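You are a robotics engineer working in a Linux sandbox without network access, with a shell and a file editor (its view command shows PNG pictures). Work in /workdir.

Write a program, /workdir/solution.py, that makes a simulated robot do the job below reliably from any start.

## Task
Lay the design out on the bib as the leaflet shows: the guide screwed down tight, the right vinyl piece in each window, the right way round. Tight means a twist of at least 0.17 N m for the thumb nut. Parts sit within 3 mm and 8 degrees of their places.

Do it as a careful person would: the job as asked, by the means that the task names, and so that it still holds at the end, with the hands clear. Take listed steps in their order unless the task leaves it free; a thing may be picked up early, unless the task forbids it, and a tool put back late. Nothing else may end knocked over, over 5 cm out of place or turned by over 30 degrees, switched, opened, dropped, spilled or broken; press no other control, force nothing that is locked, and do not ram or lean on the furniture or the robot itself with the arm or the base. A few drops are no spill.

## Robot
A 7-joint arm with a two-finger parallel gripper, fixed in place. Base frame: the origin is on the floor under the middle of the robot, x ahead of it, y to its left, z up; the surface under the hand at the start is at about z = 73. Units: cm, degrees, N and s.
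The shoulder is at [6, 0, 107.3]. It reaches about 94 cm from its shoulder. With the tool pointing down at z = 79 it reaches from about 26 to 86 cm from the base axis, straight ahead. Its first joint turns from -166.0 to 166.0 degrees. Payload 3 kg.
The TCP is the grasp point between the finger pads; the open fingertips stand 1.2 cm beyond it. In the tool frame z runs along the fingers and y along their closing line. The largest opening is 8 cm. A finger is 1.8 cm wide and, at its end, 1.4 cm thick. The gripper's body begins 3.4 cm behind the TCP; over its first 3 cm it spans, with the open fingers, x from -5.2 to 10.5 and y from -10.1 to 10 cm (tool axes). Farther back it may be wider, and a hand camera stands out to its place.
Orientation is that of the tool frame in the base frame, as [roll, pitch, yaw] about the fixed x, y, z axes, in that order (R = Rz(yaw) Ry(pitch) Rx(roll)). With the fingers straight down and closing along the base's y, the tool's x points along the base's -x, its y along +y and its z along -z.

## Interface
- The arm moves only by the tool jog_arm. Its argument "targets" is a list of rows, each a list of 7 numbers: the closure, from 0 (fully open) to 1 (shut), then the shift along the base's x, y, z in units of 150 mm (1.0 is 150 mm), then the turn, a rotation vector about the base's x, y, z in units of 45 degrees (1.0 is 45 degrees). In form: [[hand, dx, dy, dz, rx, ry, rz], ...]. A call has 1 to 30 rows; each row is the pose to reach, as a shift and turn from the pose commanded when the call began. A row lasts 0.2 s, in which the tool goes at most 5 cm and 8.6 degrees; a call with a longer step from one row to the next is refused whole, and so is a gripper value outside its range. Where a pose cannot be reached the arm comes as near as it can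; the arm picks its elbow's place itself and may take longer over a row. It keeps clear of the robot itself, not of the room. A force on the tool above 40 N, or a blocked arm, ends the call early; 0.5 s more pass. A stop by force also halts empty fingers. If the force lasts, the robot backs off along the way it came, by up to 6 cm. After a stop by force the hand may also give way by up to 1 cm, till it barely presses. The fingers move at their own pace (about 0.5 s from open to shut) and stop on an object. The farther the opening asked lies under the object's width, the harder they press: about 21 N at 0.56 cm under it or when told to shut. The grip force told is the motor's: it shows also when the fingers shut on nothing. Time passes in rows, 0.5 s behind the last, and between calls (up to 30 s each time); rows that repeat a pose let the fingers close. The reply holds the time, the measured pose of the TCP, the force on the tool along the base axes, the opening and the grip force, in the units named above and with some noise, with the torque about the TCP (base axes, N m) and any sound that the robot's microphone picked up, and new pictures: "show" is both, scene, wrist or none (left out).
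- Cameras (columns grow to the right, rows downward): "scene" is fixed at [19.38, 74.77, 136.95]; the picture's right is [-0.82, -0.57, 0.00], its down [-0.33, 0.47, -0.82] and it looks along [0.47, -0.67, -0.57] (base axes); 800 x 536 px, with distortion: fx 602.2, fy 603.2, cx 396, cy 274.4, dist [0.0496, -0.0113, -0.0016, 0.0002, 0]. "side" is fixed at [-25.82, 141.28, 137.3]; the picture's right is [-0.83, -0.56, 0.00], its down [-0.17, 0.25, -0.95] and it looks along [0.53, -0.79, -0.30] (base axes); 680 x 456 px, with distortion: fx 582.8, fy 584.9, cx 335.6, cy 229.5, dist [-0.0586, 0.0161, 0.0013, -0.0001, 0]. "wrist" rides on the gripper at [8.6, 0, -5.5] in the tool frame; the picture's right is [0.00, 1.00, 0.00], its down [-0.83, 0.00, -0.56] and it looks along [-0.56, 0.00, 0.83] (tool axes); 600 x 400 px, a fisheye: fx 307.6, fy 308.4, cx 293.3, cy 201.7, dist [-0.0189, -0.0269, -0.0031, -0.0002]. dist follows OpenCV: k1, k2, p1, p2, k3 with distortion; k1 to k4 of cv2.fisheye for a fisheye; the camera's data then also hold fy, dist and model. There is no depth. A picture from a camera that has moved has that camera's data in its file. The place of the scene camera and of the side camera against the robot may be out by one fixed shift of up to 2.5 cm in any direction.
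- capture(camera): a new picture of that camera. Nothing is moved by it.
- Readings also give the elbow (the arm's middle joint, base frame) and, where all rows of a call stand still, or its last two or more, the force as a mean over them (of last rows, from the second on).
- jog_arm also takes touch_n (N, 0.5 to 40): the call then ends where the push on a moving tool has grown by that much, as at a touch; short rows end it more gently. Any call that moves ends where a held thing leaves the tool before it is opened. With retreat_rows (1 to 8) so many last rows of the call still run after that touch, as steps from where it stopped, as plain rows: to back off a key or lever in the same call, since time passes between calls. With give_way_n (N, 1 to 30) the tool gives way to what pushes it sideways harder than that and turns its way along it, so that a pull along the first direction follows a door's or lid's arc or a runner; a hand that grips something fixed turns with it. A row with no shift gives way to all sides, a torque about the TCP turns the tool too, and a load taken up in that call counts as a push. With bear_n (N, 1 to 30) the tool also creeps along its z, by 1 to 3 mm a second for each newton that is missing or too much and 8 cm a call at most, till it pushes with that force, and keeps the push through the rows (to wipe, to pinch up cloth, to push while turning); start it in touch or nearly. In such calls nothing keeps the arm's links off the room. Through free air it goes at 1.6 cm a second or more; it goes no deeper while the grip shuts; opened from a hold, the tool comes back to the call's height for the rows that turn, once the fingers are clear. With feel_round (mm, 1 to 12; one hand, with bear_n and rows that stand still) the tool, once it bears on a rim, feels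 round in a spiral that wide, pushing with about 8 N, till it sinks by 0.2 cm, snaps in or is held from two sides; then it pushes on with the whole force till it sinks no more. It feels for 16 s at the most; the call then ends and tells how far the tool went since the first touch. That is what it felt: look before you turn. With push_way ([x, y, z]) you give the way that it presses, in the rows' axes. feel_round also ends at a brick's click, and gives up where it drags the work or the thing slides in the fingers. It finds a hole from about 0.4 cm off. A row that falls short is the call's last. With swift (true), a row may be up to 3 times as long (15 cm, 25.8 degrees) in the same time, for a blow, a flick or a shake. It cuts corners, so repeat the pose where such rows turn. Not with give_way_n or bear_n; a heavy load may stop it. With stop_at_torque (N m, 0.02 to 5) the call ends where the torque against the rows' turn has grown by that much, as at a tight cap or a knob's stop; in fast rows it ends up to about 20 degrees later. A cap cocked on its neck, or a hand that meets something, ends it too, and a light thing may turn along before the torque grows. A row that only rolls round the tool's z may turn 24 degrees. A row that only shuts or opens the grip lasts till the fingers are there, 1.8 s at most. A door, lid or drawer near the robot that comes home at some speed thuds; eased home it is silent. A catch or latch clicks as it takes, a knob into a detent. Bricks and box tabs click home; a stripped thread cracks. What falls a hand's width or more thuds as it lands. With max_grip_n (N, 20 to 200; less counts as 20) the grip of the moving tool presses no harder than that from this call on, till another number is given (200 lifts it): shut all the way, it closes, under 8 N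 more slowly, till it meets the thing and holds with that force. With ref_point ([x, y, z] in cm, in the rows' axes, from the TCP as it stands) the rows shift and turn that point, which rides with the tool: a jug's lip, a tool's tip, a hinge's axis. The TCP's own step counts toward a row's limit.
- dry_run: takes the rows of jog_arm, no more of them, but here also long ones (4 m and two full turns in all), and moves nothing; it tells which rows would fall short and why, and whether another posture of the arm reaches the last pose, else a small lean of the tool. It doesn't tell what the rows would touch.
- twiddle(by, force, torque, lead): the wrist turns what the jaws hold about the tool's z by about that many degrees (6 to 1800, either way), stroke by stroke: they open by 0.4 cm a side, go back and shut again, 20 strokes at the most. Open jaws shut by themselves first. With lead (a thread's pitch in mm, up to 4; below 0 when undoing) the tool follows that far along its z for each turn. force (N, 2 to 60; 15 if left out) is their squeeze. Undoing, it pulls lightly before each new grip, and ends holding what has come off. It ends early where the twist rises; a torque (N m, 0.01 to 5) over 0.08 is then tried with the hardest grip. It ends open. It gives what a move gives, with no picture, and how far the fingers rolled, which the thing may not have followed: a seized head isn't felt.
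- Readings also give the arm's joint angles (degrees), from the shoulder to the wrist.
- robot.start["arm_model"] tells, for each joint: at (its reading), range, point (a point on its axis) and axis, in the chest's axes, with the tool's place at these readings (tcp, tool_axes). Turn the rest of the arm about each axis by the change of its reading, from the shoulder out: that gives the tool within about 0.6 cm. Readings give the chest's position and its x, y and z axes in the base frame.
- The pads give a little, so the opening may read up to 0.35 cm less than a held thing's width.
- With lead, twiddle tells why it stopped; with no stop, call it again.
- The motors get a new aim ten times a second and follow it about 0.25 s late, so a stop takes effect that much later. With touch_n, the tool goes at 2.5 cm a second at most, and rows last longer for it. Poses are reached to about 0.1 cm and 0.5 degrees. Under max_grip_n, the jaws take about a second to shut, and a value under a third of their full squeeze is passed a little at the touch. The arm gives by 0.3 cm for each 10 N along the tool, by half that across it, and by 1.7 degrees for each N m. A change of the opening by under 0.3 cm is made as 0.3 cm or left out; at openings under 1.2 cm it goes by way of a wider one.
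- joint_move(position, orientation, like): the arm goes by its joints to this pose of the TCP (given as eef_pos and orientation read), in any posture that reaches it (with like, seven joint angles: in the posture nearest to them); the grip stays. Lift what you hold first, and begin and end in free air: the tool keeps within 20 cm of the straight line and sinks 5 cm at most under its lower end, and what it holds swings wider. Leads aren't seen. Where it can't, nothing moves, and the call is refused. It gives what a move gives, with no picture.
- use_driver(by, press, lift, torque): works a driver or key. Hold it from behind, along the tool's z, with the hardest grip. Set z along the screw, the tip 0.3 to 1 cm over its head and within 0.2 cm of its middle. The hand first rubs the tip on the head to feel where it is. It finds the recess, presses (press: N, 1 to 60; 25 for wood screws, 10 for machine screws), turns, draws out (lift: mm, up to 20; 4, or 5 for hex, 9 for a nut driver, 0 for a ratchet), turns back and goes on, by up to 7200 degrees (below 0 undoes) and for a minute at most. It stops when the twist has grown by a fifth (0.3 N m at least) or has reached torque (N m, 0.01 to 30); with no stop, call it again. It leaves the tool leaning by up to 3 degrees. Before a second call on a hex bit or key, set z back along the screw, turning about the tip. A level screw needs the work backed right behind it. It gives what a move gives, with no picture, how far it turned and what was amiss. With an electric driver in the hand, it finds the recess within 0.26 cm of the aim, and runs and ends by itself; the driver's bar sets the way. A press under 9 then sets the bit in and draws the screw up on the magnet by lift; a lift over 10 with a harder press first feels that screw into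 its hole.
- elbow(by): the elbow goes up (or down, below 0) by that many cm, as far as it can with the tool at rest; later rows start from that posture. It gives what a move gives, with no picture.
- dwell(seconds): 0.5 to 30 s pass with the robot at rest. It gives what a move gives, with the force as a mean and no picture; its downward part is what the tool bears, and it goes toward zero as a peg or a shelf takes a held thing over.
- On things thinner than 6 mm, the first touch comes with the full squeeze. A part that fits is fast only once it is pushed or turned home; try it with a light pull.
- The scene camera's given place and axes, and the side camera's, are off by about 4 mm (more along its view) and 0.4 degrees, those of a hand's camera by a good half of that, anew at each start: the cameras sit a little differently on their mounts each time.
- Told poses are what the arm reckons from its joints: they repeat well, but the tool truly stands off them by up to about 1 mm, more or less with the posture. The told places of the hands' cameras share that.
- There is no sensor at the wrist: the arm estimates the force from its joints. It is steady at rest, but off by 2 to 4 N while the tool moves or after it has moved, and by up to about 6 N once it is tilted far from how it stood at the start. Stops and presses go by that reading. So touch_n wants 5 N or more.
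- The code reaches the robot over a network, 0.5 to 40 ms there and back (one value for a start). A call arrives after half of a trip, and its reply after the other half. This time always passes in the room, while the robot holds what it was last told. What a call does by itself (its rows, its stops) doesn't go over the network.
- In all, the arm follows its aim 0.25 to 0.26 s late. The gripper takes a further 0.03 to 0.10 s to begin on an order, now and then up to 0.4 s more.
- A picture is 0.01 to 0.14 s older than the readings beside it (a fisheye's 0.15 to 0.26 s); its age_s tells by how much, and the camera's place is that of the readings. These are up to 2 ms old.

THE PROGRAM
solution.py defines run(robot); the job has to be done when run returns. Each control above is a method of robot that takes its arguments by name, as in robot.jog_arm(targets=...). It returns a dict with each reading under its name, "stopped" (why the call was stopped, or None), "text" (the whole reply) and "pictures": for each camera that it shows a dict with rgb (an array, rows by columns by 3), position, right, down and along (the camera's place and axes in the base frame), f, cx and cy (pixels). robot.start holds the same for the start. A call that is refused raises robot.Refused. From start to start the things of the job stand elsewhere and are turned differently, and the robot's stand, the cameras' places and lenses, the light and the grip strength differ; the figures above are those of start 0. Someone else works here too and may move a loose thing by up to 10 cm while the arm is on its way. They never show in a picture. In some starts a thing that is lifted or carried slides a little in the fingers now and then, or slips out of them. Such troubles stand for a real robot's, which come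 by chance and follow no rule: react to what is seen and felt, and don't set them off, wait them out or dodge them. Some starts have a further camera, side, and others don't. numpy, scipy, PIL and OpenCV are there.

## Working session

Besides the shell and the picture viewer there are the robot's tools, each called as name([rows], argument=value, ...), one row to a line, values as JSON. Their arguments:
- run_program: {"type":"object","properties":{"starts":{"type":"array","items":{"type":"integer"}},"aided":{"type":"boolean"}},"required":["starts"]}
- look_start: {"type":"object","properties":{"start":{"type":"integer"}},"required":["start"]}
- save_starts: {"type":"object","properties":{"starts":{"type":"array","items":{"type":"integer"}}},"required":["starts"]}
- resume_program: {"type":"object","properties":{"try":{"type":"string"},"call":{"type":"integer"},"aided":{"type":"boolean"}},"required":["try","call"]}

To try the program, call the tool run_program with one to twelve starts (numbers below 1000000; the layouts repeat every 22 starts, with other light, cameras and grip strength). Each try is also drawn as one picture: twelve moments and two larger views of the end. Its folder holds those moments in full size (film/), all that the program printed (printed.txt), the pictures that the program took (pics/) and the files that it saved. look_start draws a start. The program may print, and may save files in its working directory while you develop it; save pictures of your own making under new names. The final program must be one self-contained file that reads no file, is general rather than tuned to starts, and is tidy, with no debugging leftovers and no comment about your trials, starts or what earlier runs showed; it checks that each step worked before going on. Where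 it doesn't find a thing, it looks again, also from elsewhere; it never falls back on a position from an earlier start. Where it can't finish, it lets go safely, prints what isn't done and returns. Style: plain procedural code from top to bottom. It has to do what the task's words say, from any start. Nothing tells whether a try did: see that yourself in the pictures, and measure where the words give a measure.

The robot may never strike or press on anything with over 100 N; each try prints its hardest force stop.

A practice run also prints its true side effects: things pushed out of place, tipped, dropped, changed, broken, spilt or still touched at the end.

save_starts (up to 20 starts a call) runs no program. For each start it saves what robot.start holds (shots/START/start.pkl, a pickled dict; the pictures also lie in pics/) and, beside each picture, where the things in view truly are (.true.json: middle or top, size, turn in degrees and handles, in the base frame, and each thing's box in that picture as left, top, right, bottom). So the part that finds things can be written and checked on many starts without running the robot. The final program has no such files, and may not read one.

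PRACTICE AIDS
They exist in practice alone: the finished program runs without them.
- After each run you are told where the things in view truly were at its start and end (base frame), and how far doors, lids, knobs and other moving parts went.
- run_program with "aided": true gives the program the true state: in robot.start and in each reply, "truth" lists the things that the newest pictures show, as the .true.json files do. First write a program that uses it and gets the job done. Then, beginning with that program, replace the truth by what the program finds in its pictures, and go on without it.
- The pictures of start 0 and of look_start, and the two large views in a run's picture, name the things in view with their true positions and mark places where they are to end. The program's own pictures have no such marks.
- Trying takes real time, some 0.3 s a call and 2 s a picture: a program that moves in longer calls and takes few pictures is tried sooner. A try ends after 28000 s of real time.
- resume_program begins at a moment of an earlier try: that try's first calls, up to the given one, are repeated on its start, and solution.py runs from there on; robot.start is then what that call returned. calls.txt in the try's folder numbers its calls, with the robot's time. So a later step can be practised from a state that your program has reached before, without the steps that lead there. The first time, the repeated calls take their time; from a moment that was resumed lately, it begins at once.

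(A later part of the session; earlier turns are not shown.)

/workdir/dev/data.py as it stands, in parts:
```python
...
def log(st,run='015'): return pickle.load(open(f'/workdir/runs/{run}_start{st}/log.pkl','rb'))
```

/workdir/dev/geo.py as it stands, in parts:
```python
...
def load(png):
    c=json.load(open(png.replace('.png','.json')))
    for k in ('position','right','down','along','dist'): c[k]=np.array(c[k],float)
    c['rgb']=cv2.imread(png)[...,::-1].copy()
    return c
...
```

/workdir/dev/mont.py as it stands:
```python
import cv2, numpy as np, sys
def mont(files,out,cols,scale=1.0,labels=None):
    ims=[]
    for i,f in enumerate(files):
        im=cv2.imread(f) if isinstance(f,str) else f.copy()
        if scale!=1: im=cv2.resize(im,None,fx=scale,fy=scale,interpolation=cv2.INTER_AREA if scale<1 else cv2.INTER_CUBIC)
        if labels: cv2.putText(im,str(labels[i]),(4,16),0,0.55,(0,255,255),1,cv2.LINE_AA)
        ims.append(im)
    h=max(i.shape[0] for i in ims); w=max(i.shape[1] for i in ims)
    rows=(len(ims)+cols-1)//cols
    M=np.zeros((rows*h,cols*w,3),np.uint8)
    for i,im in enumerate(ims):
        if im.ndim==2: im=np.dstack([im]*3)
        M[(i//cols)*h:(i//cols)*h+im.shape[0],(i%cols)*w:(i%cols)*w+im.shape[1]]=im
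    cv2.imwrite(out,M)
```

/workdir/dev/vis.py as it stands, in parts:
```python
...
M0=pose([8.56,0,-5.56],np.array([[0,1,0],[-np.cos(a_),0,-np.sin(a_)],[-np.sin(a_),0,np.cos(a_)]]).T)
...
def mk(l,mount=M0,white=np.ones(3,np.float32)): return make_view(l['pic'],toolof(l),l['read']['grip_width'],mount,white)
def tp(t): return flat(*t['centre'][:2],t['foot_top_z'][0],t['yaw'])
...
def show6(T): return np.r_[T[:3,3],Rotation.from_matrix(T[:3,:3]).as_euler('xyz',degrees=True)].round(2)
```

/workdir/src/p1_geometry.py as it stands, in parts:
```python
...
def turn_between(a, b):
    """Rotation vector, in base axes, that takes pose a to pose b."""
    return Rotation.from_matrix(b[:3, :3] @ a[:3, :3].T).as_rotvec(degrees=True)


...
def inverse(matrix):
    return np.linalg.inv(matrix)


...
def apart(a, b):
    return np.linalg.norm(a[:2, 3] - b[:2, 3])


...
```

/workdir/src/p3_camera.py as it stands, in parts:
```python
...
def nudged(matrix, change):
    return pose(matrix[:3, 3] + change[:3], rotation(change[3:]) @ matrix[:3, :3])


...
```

```bash
cd /workdir; cat src/p2_things.py; cat src/p3_camera.py
```

```text
# ---------------------------------------------------------------- the things, each in its own frame

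FINGER = [np.array([(x, y, z) for x in (-1.1, 1.1) for y, z in corners]) for corners in (
    ((-0.08, 1.3), (1.55, 1.3), (1.7, -0.7), (-0.08, -0.7)), ((0.6, -0.4), (1.8, -0.2), (2.9, -2), (2.9, -3.7), (0.6, -3.7)))]
GREY = np.ones(3) / 3
BLUE = np.array([-1.0, 0.0, 1.0])

# The guide's frame lies on its top face, with the knob toward +y.
WINDOWS = {'L': (-7.2, 1.9), 'U': (-3.6, 1.9), 'C': (0.0, 1.9), 'K': (3.6, 1.9), 'Y': (7.2, 1.9),
           'flower': (-3.6, -3.1), 'heart': (0.0, -4.3), 'diamond': (3.6, -3.1)}


def box(x, y, half_x, half_y):
    return np.array([(x - half_x, y - half_y), (x + half_x, y - half_y), (x + half_x, y + half_y), (x - half_x, y + half_y)])


def edge_row(start, end, out, tint, gap):
    """Edge points from start to end: place, direction, the way out of the tinted side (0 for a dark line), tint."""
    start, end = np.array(start, float), np.array(end, float)
    length = np.linalg.norm(end - start)
    count = max(1, round(length / gap))
    return np.array([(start + (end - start) * (k + 0.7) / (count + 0.4), (end - start) / length, out, tint)
                     for k in range(count)])


def edge_loop(corners, z, tint, gap, is_line=False):
    """Edge points round a level polygon whose corners run anticlockwise."""
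    corners = np.c_[corners, np.full(len(corners), z)]
    return np.concatenate([edge_row(a, b, np.cross(b - a, UP) / np.linalg.norm(b - a) * (not is_line), tint, gap)
                           for a, b in zip(corners, np.roll(corners, -1, 0))])


GUIDE_LINES = [box(x, y, 1.63, 2.03) for x, y in WINDOWS.values()] + [box(0, 0.1, 11.35, 7.45)]
GUIDE_EDGES = np.concatenate([edge_loop(line, 0, GREY, 0.6, is_line=True) for line in GUIDE_LINES])


def guide_outline(eye):
    return GUIDE_EDGES


def arc(x, y, half_x, half_y, start=0, end=360, count=25):
    angles = np.radians(np.linspace(start, end, count))
    return np.c_[x + half_x * np.cos(angles), y + half_y * np.sin(angles)]


# A piece's frame lies under the middle of its film, with the upright tab toward +y.
FILM = np.array([(-1.5, -1.9, 0.0), (1.5, 1.9, 0.1)])
TAB_FOOT = np.array([(-0.9, 1.29, 0.1), (0.9, 1.79, 0.14)])
TAB = np.array([(-0.9, 1.69, 0.1), (0.9, 1.79, 2.0)])
TAB_HUE = 205
# Per piece: hue, saturation, and strokes as (pen radius, points); a pen radius of 0 fills a polygon.
GLYPHS = {
    'L': (0, 0.7, [(0.28, [(-0.5, 0.88), (-0.5, -1.3), (0.8, -1.3)])]),
    'U': (25, 0.8, [(0.28, [(-0.8, 0.88), *arc(0, -0.5, 0.8, 0.8, 180, 360), (0.8, 0.88)])]),
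    'C': (44, 0.7, [(0.28, arc(0.1, -0.2, 0.92, 1.1, 45, 315))]),
    'K': (135, 0.55, [(0.28, [(-0.68, 0.88), (-0.68, -1.3)]), (0.28, [(0.7, 0.88), (-0.68, -0.42)]),
                      (0.28, [(-0.25, 0.0), (0.8, -1.3)])]),
    'Y': (225, 0.6, [(0.28, [(-0.8, 0.88), (0, -0.2), (0.8, 0.88)]), (0.28, [(0, -0.2), (0, -1.3)])]),
    'flower': (271, 0.5, [(0.48, [petal, (0, -0.2)]) for petal in arc(0, -0.2, 0.82, 0.82, 45, 333, 5)]),
    'heart': (336, 0.45, [(0, [(0, -1.32), *arc(0.57, 0.08, 0.62, 0.62, -40, 156), *arc(-0.57, 0.08, 0.62, 0.62, 24, 220)])]),
    'diamond': (180, 0.6, [(0, [(0, 1.2), (-1.08, -0.2), (0, -1.6), (1.08, -0.2)])]),
    'ring': (21, 0.5, [(0.28, arc(0, -0.2, 0.88, 1.1, count=37))]),
}


def hue_tint(hue):
    """Weights of red, green and blue that measure how strong this hue is; grey gives 0."""
    return np.cos(np.radians(hue - np.array([0, 120, 240])))


def glyph_mask(name, grain):
    """The glyph on a square 6 cm wide (rows along y, columns along x)."""
    mask = np.zeros((round(6 / grain) + 1,) * 2, np.uint8)
    for radius, points in GLYPHS[name][2]:
        points = np.rint((np.array(points) + 3) / grain).astype(np.int32)
        if radius:
            cv2.polylines(mask, [points], False, 1, round(2 * radius / grain))
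        else:
            cv2.fillPoly(mask, [points], 1)
    return mask


def glyph_edges(name, grain=0.005):
    mask, edges = glyph_mask(name, grain), []
    for contour in cv2.findContours(mask, cv2.RETR_LIST, cv2.CHAIN_APPROX_NONE)[0]:
        line = np.c_[contour[:, 0] * grain - 3, np.full(len(contour), FILM[1, 2])]
        for back, point, ahead in zip(*(np.roll(line, k, 0)[::24] for k in (20, 0, -20))):
            way = (ahead - back) / np.linalg.norm(ahead - back)
            if np.linalg.norm(np.cross(point - back, way)) < 0.025:
                edges.append((point, way, np.cross(UP, way), hue_tint(GLYPHS[name][0])))
    return np.array(edges)


GLYPH_EDGES = {name: glyph_edges(name) for name in GLYPHS}


def silhouette(block, eye, tint, gap):
    """Edge points along the outline of a block (two opposite corners) as seen from eye."""
    axes, rows = np.eye(3), []
    for along, a, b in ((0, 1, 2), (1, 2, 0), (2, 0, 1)):
        for end_a, end_b in ((0, 0), (0, 1), (1, 0), (1, 1)):
            corner = block[0, along] * axes[along] + block[end_a, a] * axes[a] + block[end_b, b] * axes[b]
            faces = (2 * end_a - 1) * axes[a], (2 * end_b - 1) * axes[b]
            length = block[1, along] - block[0, along]
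            if length > 0.3 and (faces[0] @ (eye - corner) > 0) != (faces[1] @ (eye - corner) > 0):
                rows.append(edge_row(corner, corner + length * axes[along], sum(faces), tint, gap))
    return np.concatenate(rows)


def behind(block, eye, points, margin):
    """Which points a block, grown by margin, hides from eye."""
    times = (block[:, None] + np.array([-margin, margin])[:, None, None] - eye) / (points - eye + 1e-9)
    return times.min(0).max(1) < np.minimum(times.max(0).min(1), 1)


def piece_outline(name):
    def outline(eye):
        low = np.concatenate([GLYPH_EDGES[name], silhouette(FILM, eye, 1.5 * GREY, 0.3),
                              silhouette(TAB_FOOT, eye, hue_tint(TAB_HUE), 0.15)])
        tab = silhouette(TAB, eye, hue_tint(TAB_HUE), 0.2)
        return np.concatenate([low[~behind(TAB, eye, low[:, 0], 0.06)], tab[tab[:, 0, 2] > 0.7]])
    return outline


# ---------------------------------------------------------------- the hand camera

def pixels(view, points):
    """Where points, given in the camera's frame, lie in the picture."""
    x, y, z = np.moveaxis(points, -1, 0)
    off_axis = np.hypot(x, y) + 1e-9
    angle = np.minimum(np.arctan2(off_axis, z), 1.3)
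    scale = angle * np.polyval([*view.dist[::-1], 1.0], angle ** 2) / off_axis
    return np.stack([x * scale, y * scale], -1) * view.focal + view.centre


def make_view(picture, tool, opening, mount, white):
    """A picture with even colours, the tool's pose, and a mask of what the hand leaves in sight."""
    view = SimpleNamespace(rgb=picture['rgb'].astype(np.float32) / white, tool=tool, dist=list(picture['dist'])[:4],
                           focal=np.array([picture['f'], picture['fy']]),
                           centre=np.array([picture['cx'], picture['cy']]))
    sight = np.zeros(view.rgb.shape[:2], np.uint8)
    cv2.circle(sight, tuple(view.centre.astype(int)), int(0.99 * view.focal[0]), 1, -1)
    sight[:2] = sight[-2:] = sight[:, :2] = sight[:, -2:] = 0
    view.sight = sight
    for side in (-1, 1):
        for part in FINGER:
            hide(view, carried(inverse(mount), (part + (0, opening / 2, 0)) * (1, side, 1)))
    for y in range(-12, 12, 2):
        hide(view, carried(inverse(mount), [(x, y + w, -3.5) for x in (-9, 2.3) for w in (0, 2)]))
    return view


def hide(view, points):
    cv2.fillConvexPoly(view.sight, cv2.convexHull(np.rint(pixels(view, points)).astype(np.int32)), 0)


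def in_sight(view, places):
    return map_coordinates(view.sight, [places[..., 1], places[..., 0]], order=0) > 0


def from_above(view, camera, corner, size, grain):
    """The level patch with this corner as seen from above (rows along y, columns along x), and its mask."""
    xs, ys = np.meshgrid(*(np.arange(round(length / grain)) * grain for length in size))
    points = carried(inverse(camera), np.stack([xs, ys, 0 * xs], -1) + corner)
    places = pixels(view, points).astype(np.float32)
    return (cv2.remap(view.rgb, places, None, cv2.INTER_LINEAR),
            cv2.remap(view.sight, places, None, cv2.INTER_NEAREST))


# ---------------------------------------------------------------- fitting outlines to pictures

def find_edges(view, placed, edges, span):
    """Looks across each edge point, up to span pixels; gives the places found, their normals and weights."""
    points, ways, outs, tints = edges.transpose(1, 0, 2)
    at, ahead, beside = (pixels(view, carried(placed, points + 0.02 * step)) for step in (0, ways, outs))
    along = (ahead - at) / (np.linalg.norm(ahead - at, axis=1, keepdims=True) + 1e-9)
    across = along[:, ::-1] * (1, -1)
    across *= np.where(((beside - at) * across).sum(1, keepdims=True) < 0, -1, 1)
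    steps = np.arange(-span - 4, span + 4.1, 0.5)
    grid = at[:, None] + steps[:, None] * across[:, None]
    strip = sum(cv2.remap(view.rgb, (grid + k * along[:, None]).astype(np.float32), None, cv2.INTER_LINEAR,
                          borderMode=cv2.BORDER_REPLICATE) for k in (-1.2, 0, 1.2))
    profile = (strip * tints[:, None]).sum(2) / (strip.mean((1, 2))[:, None] + 30)
    is_line = ~outs.any(1)
    response = np.where(is_line[:, None], 12 * gaussian_filter1d(profile, 2.4, order=2),
                        -6 * gaussian_filter1d(profile, 2.0, order=1))[:, 7:-7]
    steps, rows = steps[7:-7], np.arange(len(edges))
    best = np.argmax(response[:, 1:-1] * (1 - 0.4 * (steps[1:-1] / span) ** 2), 1) + 1
    before, peak, after = (response[rows, best + k] for k in (-1, 0, 1))
    found = at + across * (steps[best] + 0.25 * np.clip((before - after) / (before - 2 * peak + after - 1e-9), -1, 1))[:, None]
    seen = in_sight(view, at - 2 * across) & in_sight(view, at + 2 * across) & in_sight(view, found)
    good = seen & (peak >= np.maximum(before, after)) & (peak > 0.025)
    return found, across, good * np.clip(peak / 0.15, 0, 1), seen


def nudged(matrix, change):
    return pose(matrix[:3, 3] + change[:3], rotation(change[3:]) @ matrix[:3, :3])


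def fit(outline, guess, shots, spread, spans):
    """Refines a thing's pose on shots (view, camera pose); spread is the doubt in the guess along and about x, y, z.

    Gives the pose and the share of the outline in sight that lies on an edge.
    """
    change, spread = np.zeros(6), np.array(spread, float)
    for span in spans:
        found = []
        for view, camera in shots:
            placed = inverse(camera) @ nudged(guess, change)
            edges = outline(inverse(placed)[:3, 3])
            found.append((view, inverse(camera), edges[:, 0], *find_edges(view, placed, edges, span)))
        weights, seen = (np.concatenate([part[k] for part in found]) for k in (5, 6))

        def misses(trial):
            return np.concatenate([((pixels(view, carried(back @ nudged(guess, trial), points)) - places) * across).sum(1)
                                   for view, back, points, places, across, _, _ in found])
        miss = misses(change)
        slopes = np.stack([(misses(change + 1e-3 * unit) - miss) / 1e-3 for unit in np.eye(6)], 1)
        step = np.zeros(6)
        for scale in max(0.5, span / 5) * np.array([3, 2, 1, 1, 1]):
            trust = weights / (1 + ((miss + slopes @ step) / scale) ** 2) / scale ** 2
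            normal = slopes.T * trust @ slopes + np.diag(spread ** -2)
            step = -np.linalg.solve(normal, slopes.T * trust @ miss + change / spread ** 2)
        change = change + step
    hits = (weights > 0) & (abs(miss + slopes @ step) < 1.0)
    return nudged(guess, change), hits.sum() / max(seen.sum(), 0.3 * len(seen))
```

```bash
cd /workdir; cat dev/vis.py dev/data.py dev/t1.py dev/xmove.py dev/x10.py
```

```text
import sys,glob
sys.path.insert(0,'/workdir/dev')
from data import *
for f in sorted(glob.glob('/workdir/src/p[1-4]_*.py')): exec(compile(open(f).read(),f,'exec'))
np.set_printoptions(suppress=True,linewidth=180,precision=3)
a_=np.radians(34.2)
M0=pose([8.56,0,-5.56],np.array([[0,1,0],[-np.cos(a_),0,-np.sin(a_)],[-np.sin(a_),0,np.cos(a_)]]).T)
def toolof(l): r=l['read'];return pose(r['eef_pos'],Rotation.from_euler('xyz',r['orientation'],degrees=True).as_matrix())
def mk(l,mount=M0,white=np.ones(3,np.float32)): return make_view(l['pic'],toolof(l),l['read']['grip_width'],mount,white)
def tp(t): return flat(*t['centre'][:2],t['foot_top_z'][0],t['yaw'])
def draw(view,cam,T,edges,sc=2,im=None):
    if im is None:
        im=np.clip(view.rgb[...,::-1]*(1.3*(.6+.4*view.sight[...,None])),0,255).astype(np.uint8); im=cv2.resize(im,None,fx=sc,fy=sc,interpolation=cv2.INTER_CUBIC)
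    for u in pixels(view,carried(inverse(cam)@T,edges[:,0])): cv2.circle(im,tuple(np.rint(((u+.5)*sc-.5)*8).astype(int)),8,(0,0,255),-1,cv2.LINE_AA,3)
    return im
def show6(T): return np.r_[T[:3,3],Rotation.from_matrix(T[:3,:3]).as_euler('xyz',degrees=True)].round(2)
import pickle,numpy as np,cv2,sys
from mont import mont
ST=[1,4,5,9,10,12,14,20]
def log(st,run='015'): return pickle.load(open(f'/workdir/runs/{run}_start{st}/log.pkl','rb'))
from vis import *
from scipy.optimize import least_squares
import time
OUT={}
for st in ST:
    LL=log(st);L=[l for l in LL if l['tag']=='guide']
    res=[];ims=[]
    t0=time.time()
    for l in L:
        G=[tp(t) for t in l['truth'] if 'placement' in t['name']][0]; G[2,3]+=.38
        v=mk(l);cam=v.tool@M0
        T,q=fit(guide_outline,G,[(v,cam)],(1,1,1,2,2,2),(12,8,5,3,2,2))
        res.append((v.tool,inverse(cam)@T,q,G)); ims.append(draw(v,cam,T,GUIDE_EDGES,1))
    G=res[-1][3]
    keep=[r for r in res if apart(r[3],G)<.5]
    def f(x):
        M=nudged(M0,x[:6]);g=nudged(G,x[6:]);r=[x[:3]/.5,x[3:6]/.4]
        for tool,obj,q,_ in keep:
            T=tool@M@obj; r+=[(T[:3,3]-g[:3,3])/.03,turn_between(g,T)/.15]
        return np.concatenate(r)
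    s=least_squares(f,np.zeros(12),loss='soft_l1');x=s.x
    r=s.fun[6:].reshape(-1,6)*[.03,.03,.03,.15,.15,.15]
    print(st,len(keep),'mount',x[:6],'G',show6(nudged(G,x[6:])),'truth',G[:2,3],'res',r.std(0),'q',np.round([r[2] for r in res],2),round(time.time()-t0,1))
    OUT[st]=nudged(M0,x[:6])
    if st==10: mont(ims,'a.png',3)
pickle.dump(OUT,open('mounts.pkl','wb'))
import pickle
def take(s,r):
    s.reading=r; s.tool=pose(r['eef_pos'],Rotation.from_euler('xyz',r['orientation'],degrees=True).as_matrix())
def move(s,goal,step=4.5,turn=8.0,**o):
    poses=route(s.aim,goal,step,turn)
    while poses:
        part,poses=poses[:20],poses[20:]
        rows=[[s.closure,*map(float,(p[:3,3]-s.aim[:3,3])/15),*map(float,turn_between(s.aim,p)/45)] for p in part]
        take(s,s.robot.jog_arm(targets=rows+rows[-1:]*(0 if poses else 4),**o))
        if s.reading['stopped']:
            print('STOP',s.reading['stopped']); s.aim=s.tool; return
        s.aim=part[-1]
    e=s.tool[:3,3]-goal[:3,3]
    if np.linalg.norm(e)>.15: print('ERR',e.round(2),np.round(stretch(goal),1),s.reading['joint angles'])
def jaws(s,w,n=3):
    s.closure=float(1-w/8); take(s,s.robot.jog_arm(targets=[[s.closure,0,0,0,0,0,0]]*n))
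def snap(s,tag='',cam='wrist'):
    r=s.robot.capture(camera=cam)
    s.log.append(dict(tag=tag,cam=cam,pic=r['pictures'][cam],read={k:v for k,v in s.reading.items() if k not in('pictures','arm_model')},truth=r.get('truth')))
    return r
def begin(robot):
    s=SimpleNamespace(robot=robot,closure=0.,log=[]); take(s,robot.start); s.aim=s.tool; return s
def save(s): pickle.dump(s.log,open('log.pkl','wb'))
def travel(s,goal,z=84):
    a=shifted(s.aim,UP*max(0,z-s.aim[2,3])); b=shifted(goal,UP*max(0,z-goal[2,3]))
    if a[2,3]>s.aim[2,3]+.01: move(s,a)
    move(s,b)
    if b[2,3]>goal[2,3]+.01: move(s,goal)
def aimed(t,dist,yaw,pitch,ang=26.):
    R=hand(yaw,pitch); a=np.radians(ang)
    return within_reach(pose(np.array(t)-R@(np.array([-np.sin(a),0,np.cos(a)])*dist+[8.56,0,-5.56]),R))
def things(s):
    T={}
    for t in s.robot.start['truth']+[t for l in s.log for t in l['truth']]:
        for k in [k for k in T if k[0]==t['name'] and np.hypot(k[1]-t['centre'][0],k[2]-t['centre'][1])<2]: del T[k]
        T[(t['name'],*t['centre'][:2])]=t
    return list(T.values())
def tp(t): return flat(*t['centre'][:2],t['foot_top_z'][0],t['yaw'])
def clearance(s,tool):
    P=carried(tool,HULL)
    d=np.maximum((86.4+(P[:,2]-73)*.52-P[:,0])*.887,abs(P[:,1]-s.ly)-21)
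    j=carried(inverse(s.J),P); fl=np.where((abs(j[:,0])<17)&(abs(j[:,1])<12),77.3,75.5)
    return min(d.min(),(P[:,2]-fl).min())
def ok(s,tool):
    a,b=stretch(tool); return a<=0 and b<WIND_PLAY and clearance(s,tool)>.4
def plan(s,P,kind,turns=None):
    at,h={'p':((0,1.74,0),.85),'n':((0,0,0),.35),'k':((0,6.8,.38),.15)}[kind]
    C=[]
    for side in (0,180):
        for d in turns or (range(-70,71,5) if kind=='p' else range(-90,90,10)):
            for pitch in range(-39,40,3):
                c=abs(pitch)*.5+(pitch/10)**2+(abs(d)+(d/10)**2 if kind=='p' else abs(d)*.3 if kind=='k' else 0)
                C.append((c,side,d,pitch))
    for c,side,d,pitch in sorted(C):
        R=hand(heading(P[:3,0])+side+d,pitch)
        T=pose(carried(P,at)+UP*(h+.9*abs(np.sin(np.radians(pitch))))-1.2*R[:,2],R)
        if ok(s,T): return T,d,pitch
def tell(s,r,t):
    c=min([u for u in r['truth'] if u['name']==t['name']] or [None],key=lambda u:u and np.hypot(u['centre'][0]-t['centre'][0],u['centre'][1]-t['centre'][1]))
    return c
def brief(c): return c and (c['centre'],c['yaw'],c['tilt'])
def run(robot):
    s=begin(robot)
    Y=(-33,-5,23,50)
    for x,pitch,ys in ((42,-15,Y),(62,-10,Y[::-1])):
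        for y in ys: move(s,pose((x,y,100),hand(0,pitch))); snap(s,'scan')
    T=things(s)
    G=tp([t for t in T if 'placement' in t['name']][0]); s.J=J=tp([t for t in T if 'pressing' in t['name']][0])
    s.ly=[t for t in T if 'star' in t['name']][0]['centre'][1]+32.5
    az=heading(outward(G[:3,3]))
    for wind,pitch,d in ((0,-18,23),(-90,0,16),(-60,18,18),(10,0,15),(80,-20,22),(110,15,18),(185,0,16),(185,-22,22)):
        move(s,aimed(G[:3,3]+UP*.4,d,az+wind,pitch)); snap(s,'guide')
    for yaw,pitch,d in ((90,-10,22),(0,-10,22)):
        move(s,aimed(J[:3,3]+UP*2.3,d,yaw,pitch)); snap(s,'jig')
    for t in sorted([t for t in things(s) if ('nut' in t['name'] or 'vinyl' in t['name'] or 'placement' in t['name']) and 'star' not in t['name'] and 'ring' not in t['name']],key=lambda t:-t['centre'][1]):
        kind='n' if 'nut' in t['name'] else 'k' if 'placement' in t['name'] else 'p'
        P=tp(t)
        pl=plan(s,P,kind,[70,-70,90] if kind=='k' and s.ly<0 else None)
        if not pl: print('no plan',t['name']); continue
        g,d,pitch=pl
        tag=f"{t['name']}|{P[0,3]}|{P[1,3]}|{P[2,3]}|{t['yaw']}|{d}|{pitch}"
        w=4 if kind!='p' else 1.4+1.8*abs(np.sin(np.radians(d)))
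        jaws(s,w)
        travel(s,shifted(g,UP*7),82); c=tell(s,snap(s,tag+'|hover'),t)
        if not c or apart(tp(c),P)>.3: print('moved',tag); continue
        move(s,shifted(g,UP*2.5),2); snap(s,tag+'|near')
        move(s,g,1,touch_n=8); snap(s,tag+'|down')
        jaws(s,0,5); a=tell(s,snap(s,tag+'|shut'),t); gw=s.reading['grip_width'],s.reading['mean force']
        move(s,shifted(g,UP*3),1); b=tell(s,snap(s,tag+'|up'),t)
        move(s,shifted(g,UP*.05),1,touch_n=8); jaws(s,w); move(s,shifted(g,UP*6),2); c=tell(s,snap(s,tag+'|after'),t)
        if d or pitch or kind=='k': print(tag[6:],gw,brief(a),brief(b),brief(c))
    move(s,shifted(s.aim,UP*8))
    save(s)
```

```bash
cd /workdir; cat dev/t2.py dev/t3.py dev/t4.py dev/t5.py dev/mont.py; ls runs | tail -20; ls runs/016_start9; python -c "
import pickle
L=pickle.load(open('runs/016_start9/log.pkl','rb'))
print([l['tag'] for l in L][:40]); print(L[0]['truth']); print(L[0]['read'])"
```

```text
from vis import *
MM=pickle.load(open('mounts.pkl','rb'))
ims=[];lab=[]
for st in ST:
    LL=log(st);L=[l for l in LL if '|' in l['tag']]
    seen={}
    for l in L: seen[l['tag']]=l
    for tag,l in seen.items():
        n,x,y,z,yaw=tag.split('|');v=mk(l,MM[st]);cam=v.tool@MM[st]
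        u=pixels(v,carried(inverse(cam),[float(x),float(y),float(z)+.5]))
        ims.append(cv2.getRectSubPix(np.clip(v.rgb[...,::-1]*1.3,0,255),(150,130),tuple(map(float,u))).astype(np.uint8));lab.append(str(st))
mont(ims,'a.png',12,1,lab)
from vis import *
import colorsys
MM=pickle.load(open('mounts.pkl','rb'))
FILM=edge_loop(box(0,0,1.5,1.9),0,GREY*2,.2)
acc={};cols={};POSES=[];W={}
for st in ST:
    LL=log(st);L=[l for l in LL if 'vinyl' in l['tag']]
    w=np.median(np.concatenate([l['pic']['rgb'][100:250,150:450].reshape(-1,3) for l in LL[:4]]),0); w=(w/w.mean()).astype(np.float32); W[st]=w
    print(st,w)
    G={}
    for l in L: G.setdefault(l['tag'],[]).append(l)
    for tag,ls in G.items():
        n,x,y,z,yaw=tag.split('|');T0=flat(float(x),float(y),float(z)+.05,float(yaw))
        shots=[(v,v.tool@MM[st]) for v in (mk(l,MM[st],w) for l in ls)]
        T,q=fit(lambda e:FILM,T0,shots,(.2,.2,.2,.01,.01,2),(5,3,2,2))
        if q<.6: print('  low',tag,round(q,2)); continue
        v,cam=shots[-1]
        im,m=from_above(v,inverse(T)@cam,np.array([-2,-2.3,0]),(4,4.6),.01)
        name=n.split()[1]
        px=im[100:340,80:320].reshape(-1,3);sat=(px.max(1)-px.min(1))/px.max(1);c=np.median(px[sat>np.percentile(sat,85)],0)
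        h=colorsys.rgb_to_hsv(*c)[0]*360
        if name=='letter': name='L' if (h<12 or h>340) else 'U' if h<35 else 'C' if h<70 else 'K' if h<170 else 'Y'
        POSES.append((st,tag,name,T,len(ls)))
        cols.setdefault(name,[]).append(np.r_[c,h])
        if len(ls)>1:
            acc.setdefault(name,[]).append(im/np.median(im[50:60,60:340])*160)
pickle.dump((POSES,W),open('poses.pkl','wb'))
D=np.array([np.r_[T[:3,3]-[float(a) for a in tag.split('|')[1:4]],wrapped(heading(T[:3,0])-float(tag.split('|')[4]))] for st,tag,n,T,k in POSES if k>1])
print(D.mean(0),D.std(0))
for n in cols: c=np.array(cols[n]);print(n,len(c),'rgb',np.median(c[:,:3],0).round(),'hue',np.sort(c[:,3]).round(),'sat',np.sort(1-c[:,:3].min(1)/c[:,:3].max(1)).round(2))
A={n:np.median(a,0) for n,a in acc.items()};pickle.dump(A,open('glyphs.pkl','wb'))
ims=[]
for n,a in A.items():
    im=np.clip(a[::-1,:,::-1],0,255).astype(np.uint8).copy()
    for i in range(-4,5):
        for j in range(-4,5): cv2.circle(im,(200+50*i,229-50*j),1,(0,0,255) if i%2==0 and j%2==0 else (0,0,0),-1)
    ims.append(im)
mont(ims,'a.png',5,1,list(A))
from vis import *
MM=pickle.load(open('mounts.pkl','rb'))
POSES,W=pickle.load(open('poses.pkl','rb'))
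from functools import lru_cache
LOG={st:log(st) for st in ST}
def letter(v,cam,T0):
    im,m=from_above(v,inverse(T0)@cam,np.array([-1.2,-1.5,0.1]),(2.4,2.6),.04)
    hsv=cv2.cvtColor(im/255,cv2.COLOR_RGB2HSV).reshape(-1,3);k=hsv[:,1]>.4
    if k.mean()<.1: return None
    return max('LUCKY',key=lambda n:(abs(wrapped(hsv[k,0]-GLYPHS[n][0]))<9).sum())
OBS=[]
for st in ST:
    G={}
    for l in LOG[st]:
        if 'vinyl' in l['tag'] and 'star' not in l['tag']: G.setdefault(l['tag'],[]).append(l)
    for tag,ls in G.items():
        n,x,y,z,yaw=tag.split('|');T0=flat(float(x),float(y),float(z),float(yaw))
        shots=[(v,v.tool@MM[st]) for v in (mk(l,MM[st],W[st]) for l in ls)]
        name=n.split()[1]
        if name=='letter': name=letter(*shots[-1],T0)
        if name: OBS.append((st,name,T0,shots))
if __name__=='__main__':
    PT={};R=[];GR={}
    for st,name,T0,shots in OBS:
        T,q=fit(piece_outline(name),T0,shots,(.2,.2,.2,.01,.01,2),(6,4,2,2))
        T1,q1=fit(piece_outline(name),T,shots[-1:],(.3,.3,.3,.01,.01,2),(2,2))
        R.append(np.r_[T[:3,3]-T0[:3,3],turn_between(T0,T)[2],q,T1[:3,3]-T[:3,3]])
        if q<.75: print(st,name,R[-1])
        for v,cam in shots[-1:]:
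            pl=inverse(cam)@T;eye=inverse(pl)[:3,3];E=piece_outline(name)(eye)
            f,n,w,seen=find_edges(v,pl,E,2)
            at=pixels(v,carried(pl,E[:,0]));o=E[:,2]/np.linalg.norm(E[:,2],axis=1,keepdims=True)
            isg=np.all(np.isclose(E[:,3],hue_tint(GLYPHS[name][0])),1)
            sc=((pixels(v,carried(pl,E[:,0]+.01*o))-at)*n).sum(1)/.01
            d=((f-at)*n).sum(1)
            for e,dd,ss,ww,g in zip(E,d,sc,w,isg):
                if ww<=0: continue
                if g: PT.setdefault(name,{}).setdefault(tuple(e[[0,2],:2].ravel().round(4)),[]).append(dd/ss)
                else:
                    s=np.sign(eye[0]);key=('film' if e[3,0]>0 else 'foot' if e[0,2]<.5 else 'tab',int(np.argmax(abs(e[1]))),tuple(int(a) for a in e[2]*[s,1,1]))
                    GR.setdefault(key,[]).append((dd,ww))
    R=np.array(R);print(len(R),R.mean(0),R.std(0))
    for k in sorted(GR): g=np.array(GR[k]);print(k,len(g),np.median(g,0).round(2),g[:,0].std().round(2))
    pickle.dump(PT,open('pt.pkl','wb'))
    from scipy.optimize import least_squares
    def seg(P,pts):
        pts=np.array(pts,float);a,b=pts[:-1],pts[1:];d=b-a
        t=np.clip(((P[:,None]-a)*d).sum(2)/((d*d).sum(1)+1e-12),0,1)
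        return np.linalg.norm(P[:,None]-a-t[...,None]*d,axis=2).min(1)
    def sdf(P,parts):
        o=[]
        for r,pts in parts:
            if r: o.append(seg(P,pts)-r)
            else:
                pts=np.array(pts,float);sg=np.array([-cv2.pointPolygonTest(pts.astype(np.float32),tuple(map(float,p)),False) for p in P])
                o.append(seg(P,np.r_[pts,pts[:1]])*np.where(sg<0,-1,1))
        return np.min(o,0)
    F={'L':([.28,-.5,.88,-1.3,.8],lambda r,a,b,c,d:[(r,[(a,b),(a,c),(d,c)])]),
       'U':([.28,.8,.88,-.5,.8,0],lambda r,a,b,c,d,e:[(r,[(e-a,b),*arc(e,c,a,d,180,360),(e+a,b)])]),
       'C':([.28,.1,-.2,.92,1.1,45],lambda r,a,b,c,d,e:[(r,arc(a,b,c,d,e,360-e))]),
       'K':([.28,-.68,.88,-1.3,.7,-.42,-.25,.8],lambda r,a,b,c,d,e,f,g:[(r,[(a,b),(a,c)]),(r,[(d,b),(a,e)]),(r,[(f,0),(g,c)])]),
       'Y':([.28,.8,.88,-.2,-1.3,0],lambda r,a,b,c,d,e:[(r,[(e-a,b),(e,c),(e+a,b)]),(r,[(e,c),(e,d)])]),
       'flower':([.48,0,-.2,.82,45],lambda r,a,b,c,d:[(r,[p,(a,b)]) for p in arc(a,b,c,c,d,d+288,5)]),
       'heart':([-1.32,.57,.08,.62,-40,0],lambda a,b,c,d,e,f:[(0,[(f,a),*arc(f+b,c,d,d,e,156),*arc(f-b,c,d,d,24,180-e)])]),
       'diamond':([1.2,1.08,-.2,-1.6,0],lambda a,b,c,d,e:[(0,[(e,a),(e-b,c),(e,d),(e+b,c)])]),
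       'ring':([.28,0,-.2,.88,1.1],lambda r,a,b,c,d:[(r,arc(a,b,c,d,count=37))])}
    for n,P in PT.items():
        K=np.array(list(P));d=np.array([np.median(v) for v in P.values()]);Q=K[:,:2]+K[:,2:]*d[:,None]
        s=least_squares(lambda x:sdf(Q,F[n][1](*x)),F[n][0],loss='soft_l1',f_scale=.01,diff_step=1e-3,x_scale='jac')
        print(n,len(K),'now %.3f %.3f'%(d.mean(),d.std()),s.x,'rms %.3f'%s.fun.std())
from t4 import *
ims=[];lab=[]
for st,name,T0,shots in OBS:
    if st not in (1,12) or len(shots)<2: continue
    r=[]
    for v,cam in shots:
        T,q=fit(piece_outline(name),T0,[(v,cam)],(.5,.5,.01,.01,.01,2),(8,6,4,2,2))
        r.append((T,q))
        im=draw(v,cam,T,piece_outline(name)((inverse(T)@cam)[:3,3]),2)
        u=pixels(v,carried(inverse(cam),T[:3,3]+UP*.5))
        ims.append(cv2.getRectSubPix(im,(260,220),tuple(map(float,u*2))));lab.append(f'{st} {q:.2f}')
    print(st,name,r[0][0][:3,3]-T0[:3,3],r[1][0][:3,3]-T0[:3,3],np.round([r[0][1],r[1][1]],2))
mont(ims,'a.png',7,1,lab)
import cv2, numpy as np, sys
def mont(files,out,cols,scale=1.0,labels=None):
    ims=[]
    for i,f in enumerate(files):
        im=cv2.imread(f) if isinstance(f,str) else f.copy()
        if scale!=1: im=cv2.resize(im,None,fx=scale,fy=scale,interpolation=cv2.INTER_AREA if scale<1 else cv2.INTER_CUBIC)
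        if labels: cv2.putText(im,str(labels[i]),(4,16),0,0.55,(0,255,255),1,cv2.LINE_AA)
        ims.append(im)
    h=max(i.shape[0] for i in ims); w=max(i.shape[1] for i in ims)
    rows=(len(ims)+cols-1)//cols
    M=np.zeros((rows*h,cols*w,3),np.uint8)
    for i,im in enumerate(ims):
        if im.ndim==2: im=np.dstack([im]*3)
        M[(i//cols)*h:(i//cols)*h+im.shape[0],(i%cols)*w:(i%cols)*w+im.shape[1]]=im
    cv2.imwrite(out,M)
009_start0
010_start0
011_start0
012_start0
013_start0
014_start0
015_start1
015_start10
015_start12
015_start14
015_start20
015_start4
015_start5
015_start9
016_start10
016_start12
016_start18
016_start20
016_start23
016_start9
calls.txt
film
film.png
log.pkl
pics
printed.txt
solution.py
['scan', 'scan', 'scan', 'scan', 'scan', 'scan', 'scan', 'scan', 'guide', 'guide', 'guide', 'guide', 'guide', 'guide', 'guide', 'guide', 'jig', 'jig', 'placement guide|72.9|44.5|73.5|178.0|0|0|hover', 'placement guide|72.9|44.5|73.5|178.0|0|0|near', 'placement guide|72.9|44.5|73.5|178.0|0|0|down', 'placement guide|72.9|44.5|73.5|178.0|0|0|shut', 'placement guide|72.9|44.5|73.5|178.0|0|0|up', 'placement guide|72.9|44.5|73.5|178.0|0|0|after', 'thumb nut|79.4|33.7|73.5|-170.0|-30|-6|hover', 'thumb nut|79.4|33.7|73.5|-170.0|-30|-6|near', 'thumb nut|79.4|33.7|73.5|-170.0|-30|-6|down', 'thumb nut|79.4|33.7|73.5|-170.0|-30|-6|shut', 'thumb nut|79.4|33.7|73.5|-170.0|-30|-6|up', 'thumb nut|79.4|33.7|73.5|-170.0|-30|-6|after', 'thumb nut|62.4|22.3|73.0|-173.0|-90|0|hover', 'thumb nut|62.4|22.3|73.0|-173.0|-90|0|near', 'thumb nut|62.4|22.3|73.0|-173.0|-90|0|down', 'thumb nut|62.4|22.3|73.0|-173.0|-90|0|shut', 'thumb nut|62.4|22.3|73.0|-173.0|-90|0|up', 'thumb nut|62.4|22.3|73.0|-173.0|-90|0|after', 'vinyl letter|59.9|-19.3|73.5|-160.0|0|0|hover', 'vinyl letter|59.9|-19.3|73.5|-160.0|0|0|near',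 'vinyl letter|59.9|-19.3|73.5|-160.0|0|0|down', 'vinyl letter|59.9|-19.3|73.5|-160.0|0|0|shut']
[{'name': 'pressing jig', 'centre': [61.0, 3.1, 75.0], 'size': [32.0, 22.0, 4.1], 'yaw': -171.0, 'tilt': 0, 'foot_top_z': [73.0, 77.1]}, {'name': 'vinyl letter', 'centre': [49.0, -28.3, 74.0], 'size': [3.0, 3.8, 2.0], 'yaw': 62.0, 'tilt': 0, 'foot_top_z': [73.0, 75.0]}, {'name': 'vinyl letter', 'centre': [59.9, -19.3, 74.5], 'size': [3.0, 3.8, 2.0], 'yaw': -160.0, 'tilt': 0, 'foot_top_z': [73.5, 75.5]}, {'name': 'vinyl heart motif', 'centre': [73.1, -25.2, 74.5], 'size': [3.0, 3.8, 2.0], 'yaw': -11.0, 'tilt': 0, 'foot_top_z': [73.5, 75.5]}, {'name': 'vinyl letter', 'centre': [79.4, -31.3, 74.5], 'size': [3.0, 3.8, 2.0], 'yaw': -5.0, 'tilt': 0, 'foot_top_z': [73.5, 75.5]}, {'name': 'vinyl letter', 'centre': [80.4, -23.7, 74.5], 'size': [3.0, 3.8, 2.0], 'yaw': 180.0, 'tilt': 0, 'foot_top_z': [73.5, 75.5]}, {'name': 'vinyl diamond motif', 'centre': [65.8, -28.7, 74.5], 'size': [3.0, 3.8, 2.0], 'yaw': -13.0, 'tilt': 0, 'foot_top_z': [73.5, 75.5]}, {'name': 'vinyl letter', 'centre': [72.9, -37.8, 74.5], 'size': [3.0, 3.8, 2.0], 'yaw': 163.0, 'tilt': 0, 'foot_top_z': [73.5, 75.5]}, {'name': 'vinyl flower motif', 'centre': [82.1, -37.3, 74.5], 'size': [3.0, 3.8, 2.0], 'yaw': -98.0, 'tilt': 0, 'foot_top_z': [73.5, 75.5]}, {'name': 'placement guide', 'centre': [72.9, 44.5, 75.0], 'size': [23.4, 15.6, 3.1], 'yaw': 178.0, 'tilt': 0, 'foot_top_z': [73.5, 76.6]}, {'name': 'thumb nut', 'centre': [62.4, 22.3, 73.7], 'size': [2.5, 2.5, 1.4], 'yaw': -173.0, 'tilt': 0, 'foot_top_z': [73.0, 74.4]}, {'name': 'thumb nut', 'centre': [79.4, 33.7, 74.2], 'size': [2.5, 2.5, 1.4], 'yaw': -170.0, 'tilt': 0, 'foot_top_z': [73.5, 74.9]}, {'name': 'vinyl star motif', 'centre': [59.2, -28.0, 74.5], 'size':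 [3.0, 3.8, 2.0], 'yaw': -98.0, 'tilt': 0, 'foot_top_z': [73.5, 75.5]}, {'name': 'vinyl ring motif', 'centre': [66.4, -35.2, 74.5], 'size': [3.0, 3.8, 2.0], 'yaw': -85.0, 'tilt': 0, 'foot_top_z': [73.5, 75.5]}, {'name': 'transfer tray', 'centre': [70.0, -28.0, 73.6], 'size': [26.0, 32.0, 1.3], 'yaw': -90.0, 'tilt': 0, 'foot_top_z': [73.0, 74.3]}]
{'stopped': None, 'text': "clock: 1.8\neef_pos: [41.98, -33.01, 100.0]\norientation: [179.9, -14.9, -179.8]\nft_force: [-1.5, 0.7, 0.7]\nmean force: [-1.37, 0.8, 0.9]\nmoment: [0.01, -0.26, -0.19]\ngrip_width: 7.99\nfinger_force: 0.0\njoint angles: [-44.0, 1.1, 4.6, 126.4, -10.5, 64.5, -34.0]\nelbow: [12.82, -5.71, 138.7]\njoints allow a turn about the tool's z of: [150.0, -170.0]\nchest position: [0.01, -0.0, 107.3]\nchest axes: [[1.0, 0.0, 0.0], [0.0, 1.0, 0.0], [0.0, 0.0, 1.0]]", 'clock': 1.8, 'eef_pos': [41.98, -33.01, 100.0], 'orientation': [179.9, -14.9, -179.8], 'ft_force': [-1.5, 0.7, 0.7], 'mean force': [-1.37, 0.8, 0.9], 'moment': [0.01, -0.26, -0.19], 'grip_width': 7.99, 'finger_force': 0.0, 'joint angles': [-44.0, 1.1, 4.6, 126.4, -10.5, 64.5, -34.0], 'elbow': [12.82, -5.71, 138.7], "joints allow a turn about the tool's z of": [150.0, -170.0], 'chest position': [0.01, -0.0, 107.3], 'chest axes': [[1.0, 0.0, 0.0], [0.0, 1.0, 0.0], [0.0, 0.0, 1.0]], 'truth': [{'name': 'pressing jig', 'centre': [61.0, 3.1, 75.0], 'size': [32.0, 22.0, 4.1], 'yaw': -171.0, 'tilt': 0, 'foot_top_z': [73.0, 77.1]}, {'name': 'vinyl letter', 'centre': [49.0, -28.3, 74.0], 'size': [3.0, 3.8, 2.0], 'yaw': 62.0, 'tilt': 0, 'foot_top_z': [73.0, 75.0]}, {'name': 'vinyl letter', 'centre': [59.9, -19.3, 74.5], 'size': [3.0, 3.8, 2.0], 'yaw': -160.0, 'tilt': 0, 'foot_top_z': [73.5, 75.5]}, {'name': 'vinyl heart motif', 'centre': [73.1, -25.2, 74.5], 'size':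 [3.0, 3.8, 2.0], 'yaw': -11.0, 'tilt': 0, 'foot_top_z': [73.5, 75.5]}, {'name': 'vinyl letter', 'centre': [79.4, -31.3, 74.5], 'size': [3.0, 3.8, 2.0], 'yaw': -5.0, 'tilt': 0, 'foot_top_z': [73.5, 75.5]}, {'name': 'vinyl letter', 'centre': [80.4, -23.7, 74.5], 'size': [3.0, 3.8, 2.0], 'yaw': 180.0, 'tilt': 0, 'foot_top_z': [73.5, 75.5]}, {'name': 'vinyl diamond motif', 'centre': [65.8, -28.7, 74.5], 'size': [3.0, 3.8, 2.0], 'yaw': -13.0, 'tilt': 0, 'foot_top_z': [73.5, 75.5]}, {'name': 'vinyl letter', 'centre': [72.9, -37.8, 74.5], 'size': [3.0, 3.8, 2.0], 'yaw': 163.0, 'tilt': 0, 'foot_top_z': [73.5, 75.5]}, {'name': 'vinyl flower motif', 'centre': [82.1, -37.3, 74.5], 'size': [3.0, 3.8, 2.0], 'yaw': -98.0, 'tilt': 0, 'foot_top_z': [73.5, 75.5]}, {'name': 'placement guide', 'centre': [72.9, 44.5, 75.0], 'size': [23.4, 15.6, 3.1], 'yaw': 178.0, 'tilt': 0, 'foot_top_z': [73.5, 76.6]}, {'name': 'thumb nut', 'centre': [62.4, 22.3, 73.7], 'size': [2.5, 2.5, 1.4], 'yaw': -173.0, 'tilt': 0, 'foot_top_z': [73.0, 74.4]}, {'name': 'thumb nut', 'centre': [79.4, 33.7, 74.2], 'size': [2.5, 2.5, 1.4], 'yaw': -170.0, 'tilt': 0, 'foot_top_z': [73.5, 74.9]}, {'name': 'vinyl star motif', 'centre': [59.2, -28.0, 74.5], 'size': [3.0, 3.8, 2.0], 'yaw': -98.0, 'tilt': 0, 'foot_top_z': [73.5, 75.5]}, {'name': 'vinyl ring motif', 'centre': [66.4, -35.2, 74.5], 'size': [3.0, 3.8, 2.0], 'yaw': -85.0, 'tilt': 0, 'foot_top_z': [73.5, 75.5]}, {'name': 'transfer tray', 'centre': [70.0, -28.0, 73.6], 'size': [26.0, 32.0, 1.3], 'yaw': -90.0, 'tilt': 0, 'foot_top_z': [73.0, 74.3]}]}
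```

View /workdir/start0/pics/000_scene.png

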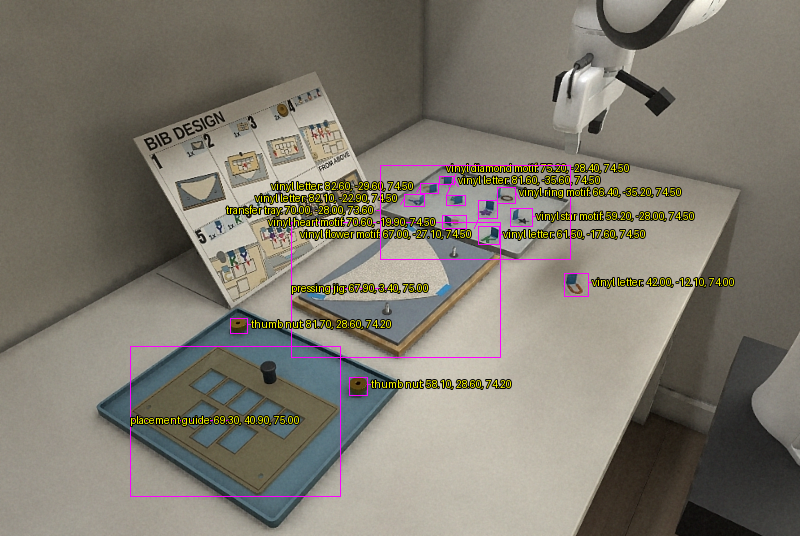

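```bash
cd /workdir/dev; cat > t6.py <<'E'
from vis import *
from scipy.optimize import least_squares
OUT={};W={}
for st in (9,10,12,18,20,23):
    LL=log(st,'016');L=[l for l in LL if l['tag']=='guide']
    w=np.median(np.concatenate([l['pic']['rgb'][100:250,150:450].reshape(-1,3) for l in LL[:4]]),0); W[st]=(w/w.mean()).astype(np.float32)
    res=[]
    for l in L:
        G=[tp(t) for t in l['truth'] if 'placement' in t['name']][0]; G[2,3]+=.38
        v=mk(l);cam=v.tool@M0
        T,q=fit(guide_outline,G,[(v,cam)],(1,1,1,2,2,2),(12,8,5,3,2,2))
        res.append((v.tool,inverse(cam)@T,q,G))
    G=res[-1][3]
    keep=[r for r in res if apart(r[3],G)<.5]
    def f(x):
        M=nudged(M0,x[:6]);g=nudged(G,x[6:]);r=[x[:3]/.5,x[3:6]/.4]
        for tool,obj,q,_ in keep:
            T=tool@M@obj; r+=[(T[:3,3]-g[:3,3])/.03,turn_between(g,T)/.15]
        return np.concatenate(r)
    s=least_squares(f,np.zeros(12),loss='soft_l1');x=s.x
    r=s.fun[6:].reshape(-1,6)*[.03,.03,.03,.15,.15,.15]
    print(st,len(keep),'mount',x[:6],'G',show6(nudged(G,x[6:])),'truth',G[:2,3],'res',r.std(0),'q',np.round([r[2] for r in res],2))
    OUT[st]=nudged(M0,x[:6])
pickle.dump((OUT,W),open('mounts16.pkl','wb'))
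LL=log(20,'016')
mont([l['pic']['rgb'][...,::-1] for l in LL[:8]+LL[16:18]],'a.png',4,.75)
E
python t6.py
```

```text
9 8 mount [-0.17  -0.019 -0.055 -0.012 -0.342  0.036] G [ 72.94  44.6   73.89  -0.03  -0.01 178.03] truth [72.9 44.5] res [0.015 0.006 0.014 0.07  0.052 0.032] q [0.94 0.95 0.93 0.97 0.96 0.94 0.94 0.96]
10 8 mount [ 0.26  -0.018 -0.047 -0.152 -0.295 -0.014] G [71.55 46.59 73.91 -0.04  0.07 -8.12] truth [71.6 46.7] res [0.012 0.011 0.013 0.099 0.077 0.04 ] q [0.93 0.92 0.94 0.96 0.94 0.89 0.91 0.93]
12 8 mount [-0.136 -0.032 -0.114 -0.094 -0.247  0.057] G [ 69.93  35.26  73.86  -0.1   -0.11 179.95] truth [70.  35.1] res [0.025 0.015 0.025 0.034 0.061 0.041] q [0.97 0.94 0.94 0.94 0.98 0.93 0.94 0.96]
18 8 mount [-0.02  -0.05   0.224 -0.11  -0.094  0.027] G [ 69.26  35.59  73.94  -0.02   0.03 178.01] truth [69.2 35.5] res [0.012 0.017 0.009 0.068 0.034 0.024] q [0.94 0.95 0.94 0.93 0.96 0.94 0.96 0.96]
20 5 mount [ 0.11  -0.02  -0.022 -0.077  0.08   0.244] G [  71.35   34.99   73.87   -0.     -0.15 -179.32] truth [71.5 34.9] res [0.006 0.012 0.016 0.038 0.041 0.022] q [0.97 0.96 0.97 0.94 0.98 0.94 0.96 0.96]
23 8 mount [-0.037  0.013  0.15   0.069 -0.04  -0.107] G [ 69.69  46.46  73.91  -0.04  -0.   177.91] truth [69.7 46.4] res [0.015 0.013 0.014 0.079 0.051 0.036] q [0.94 0.95 0.94 0.95 0.96 0.96 0.96 0.96]
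```

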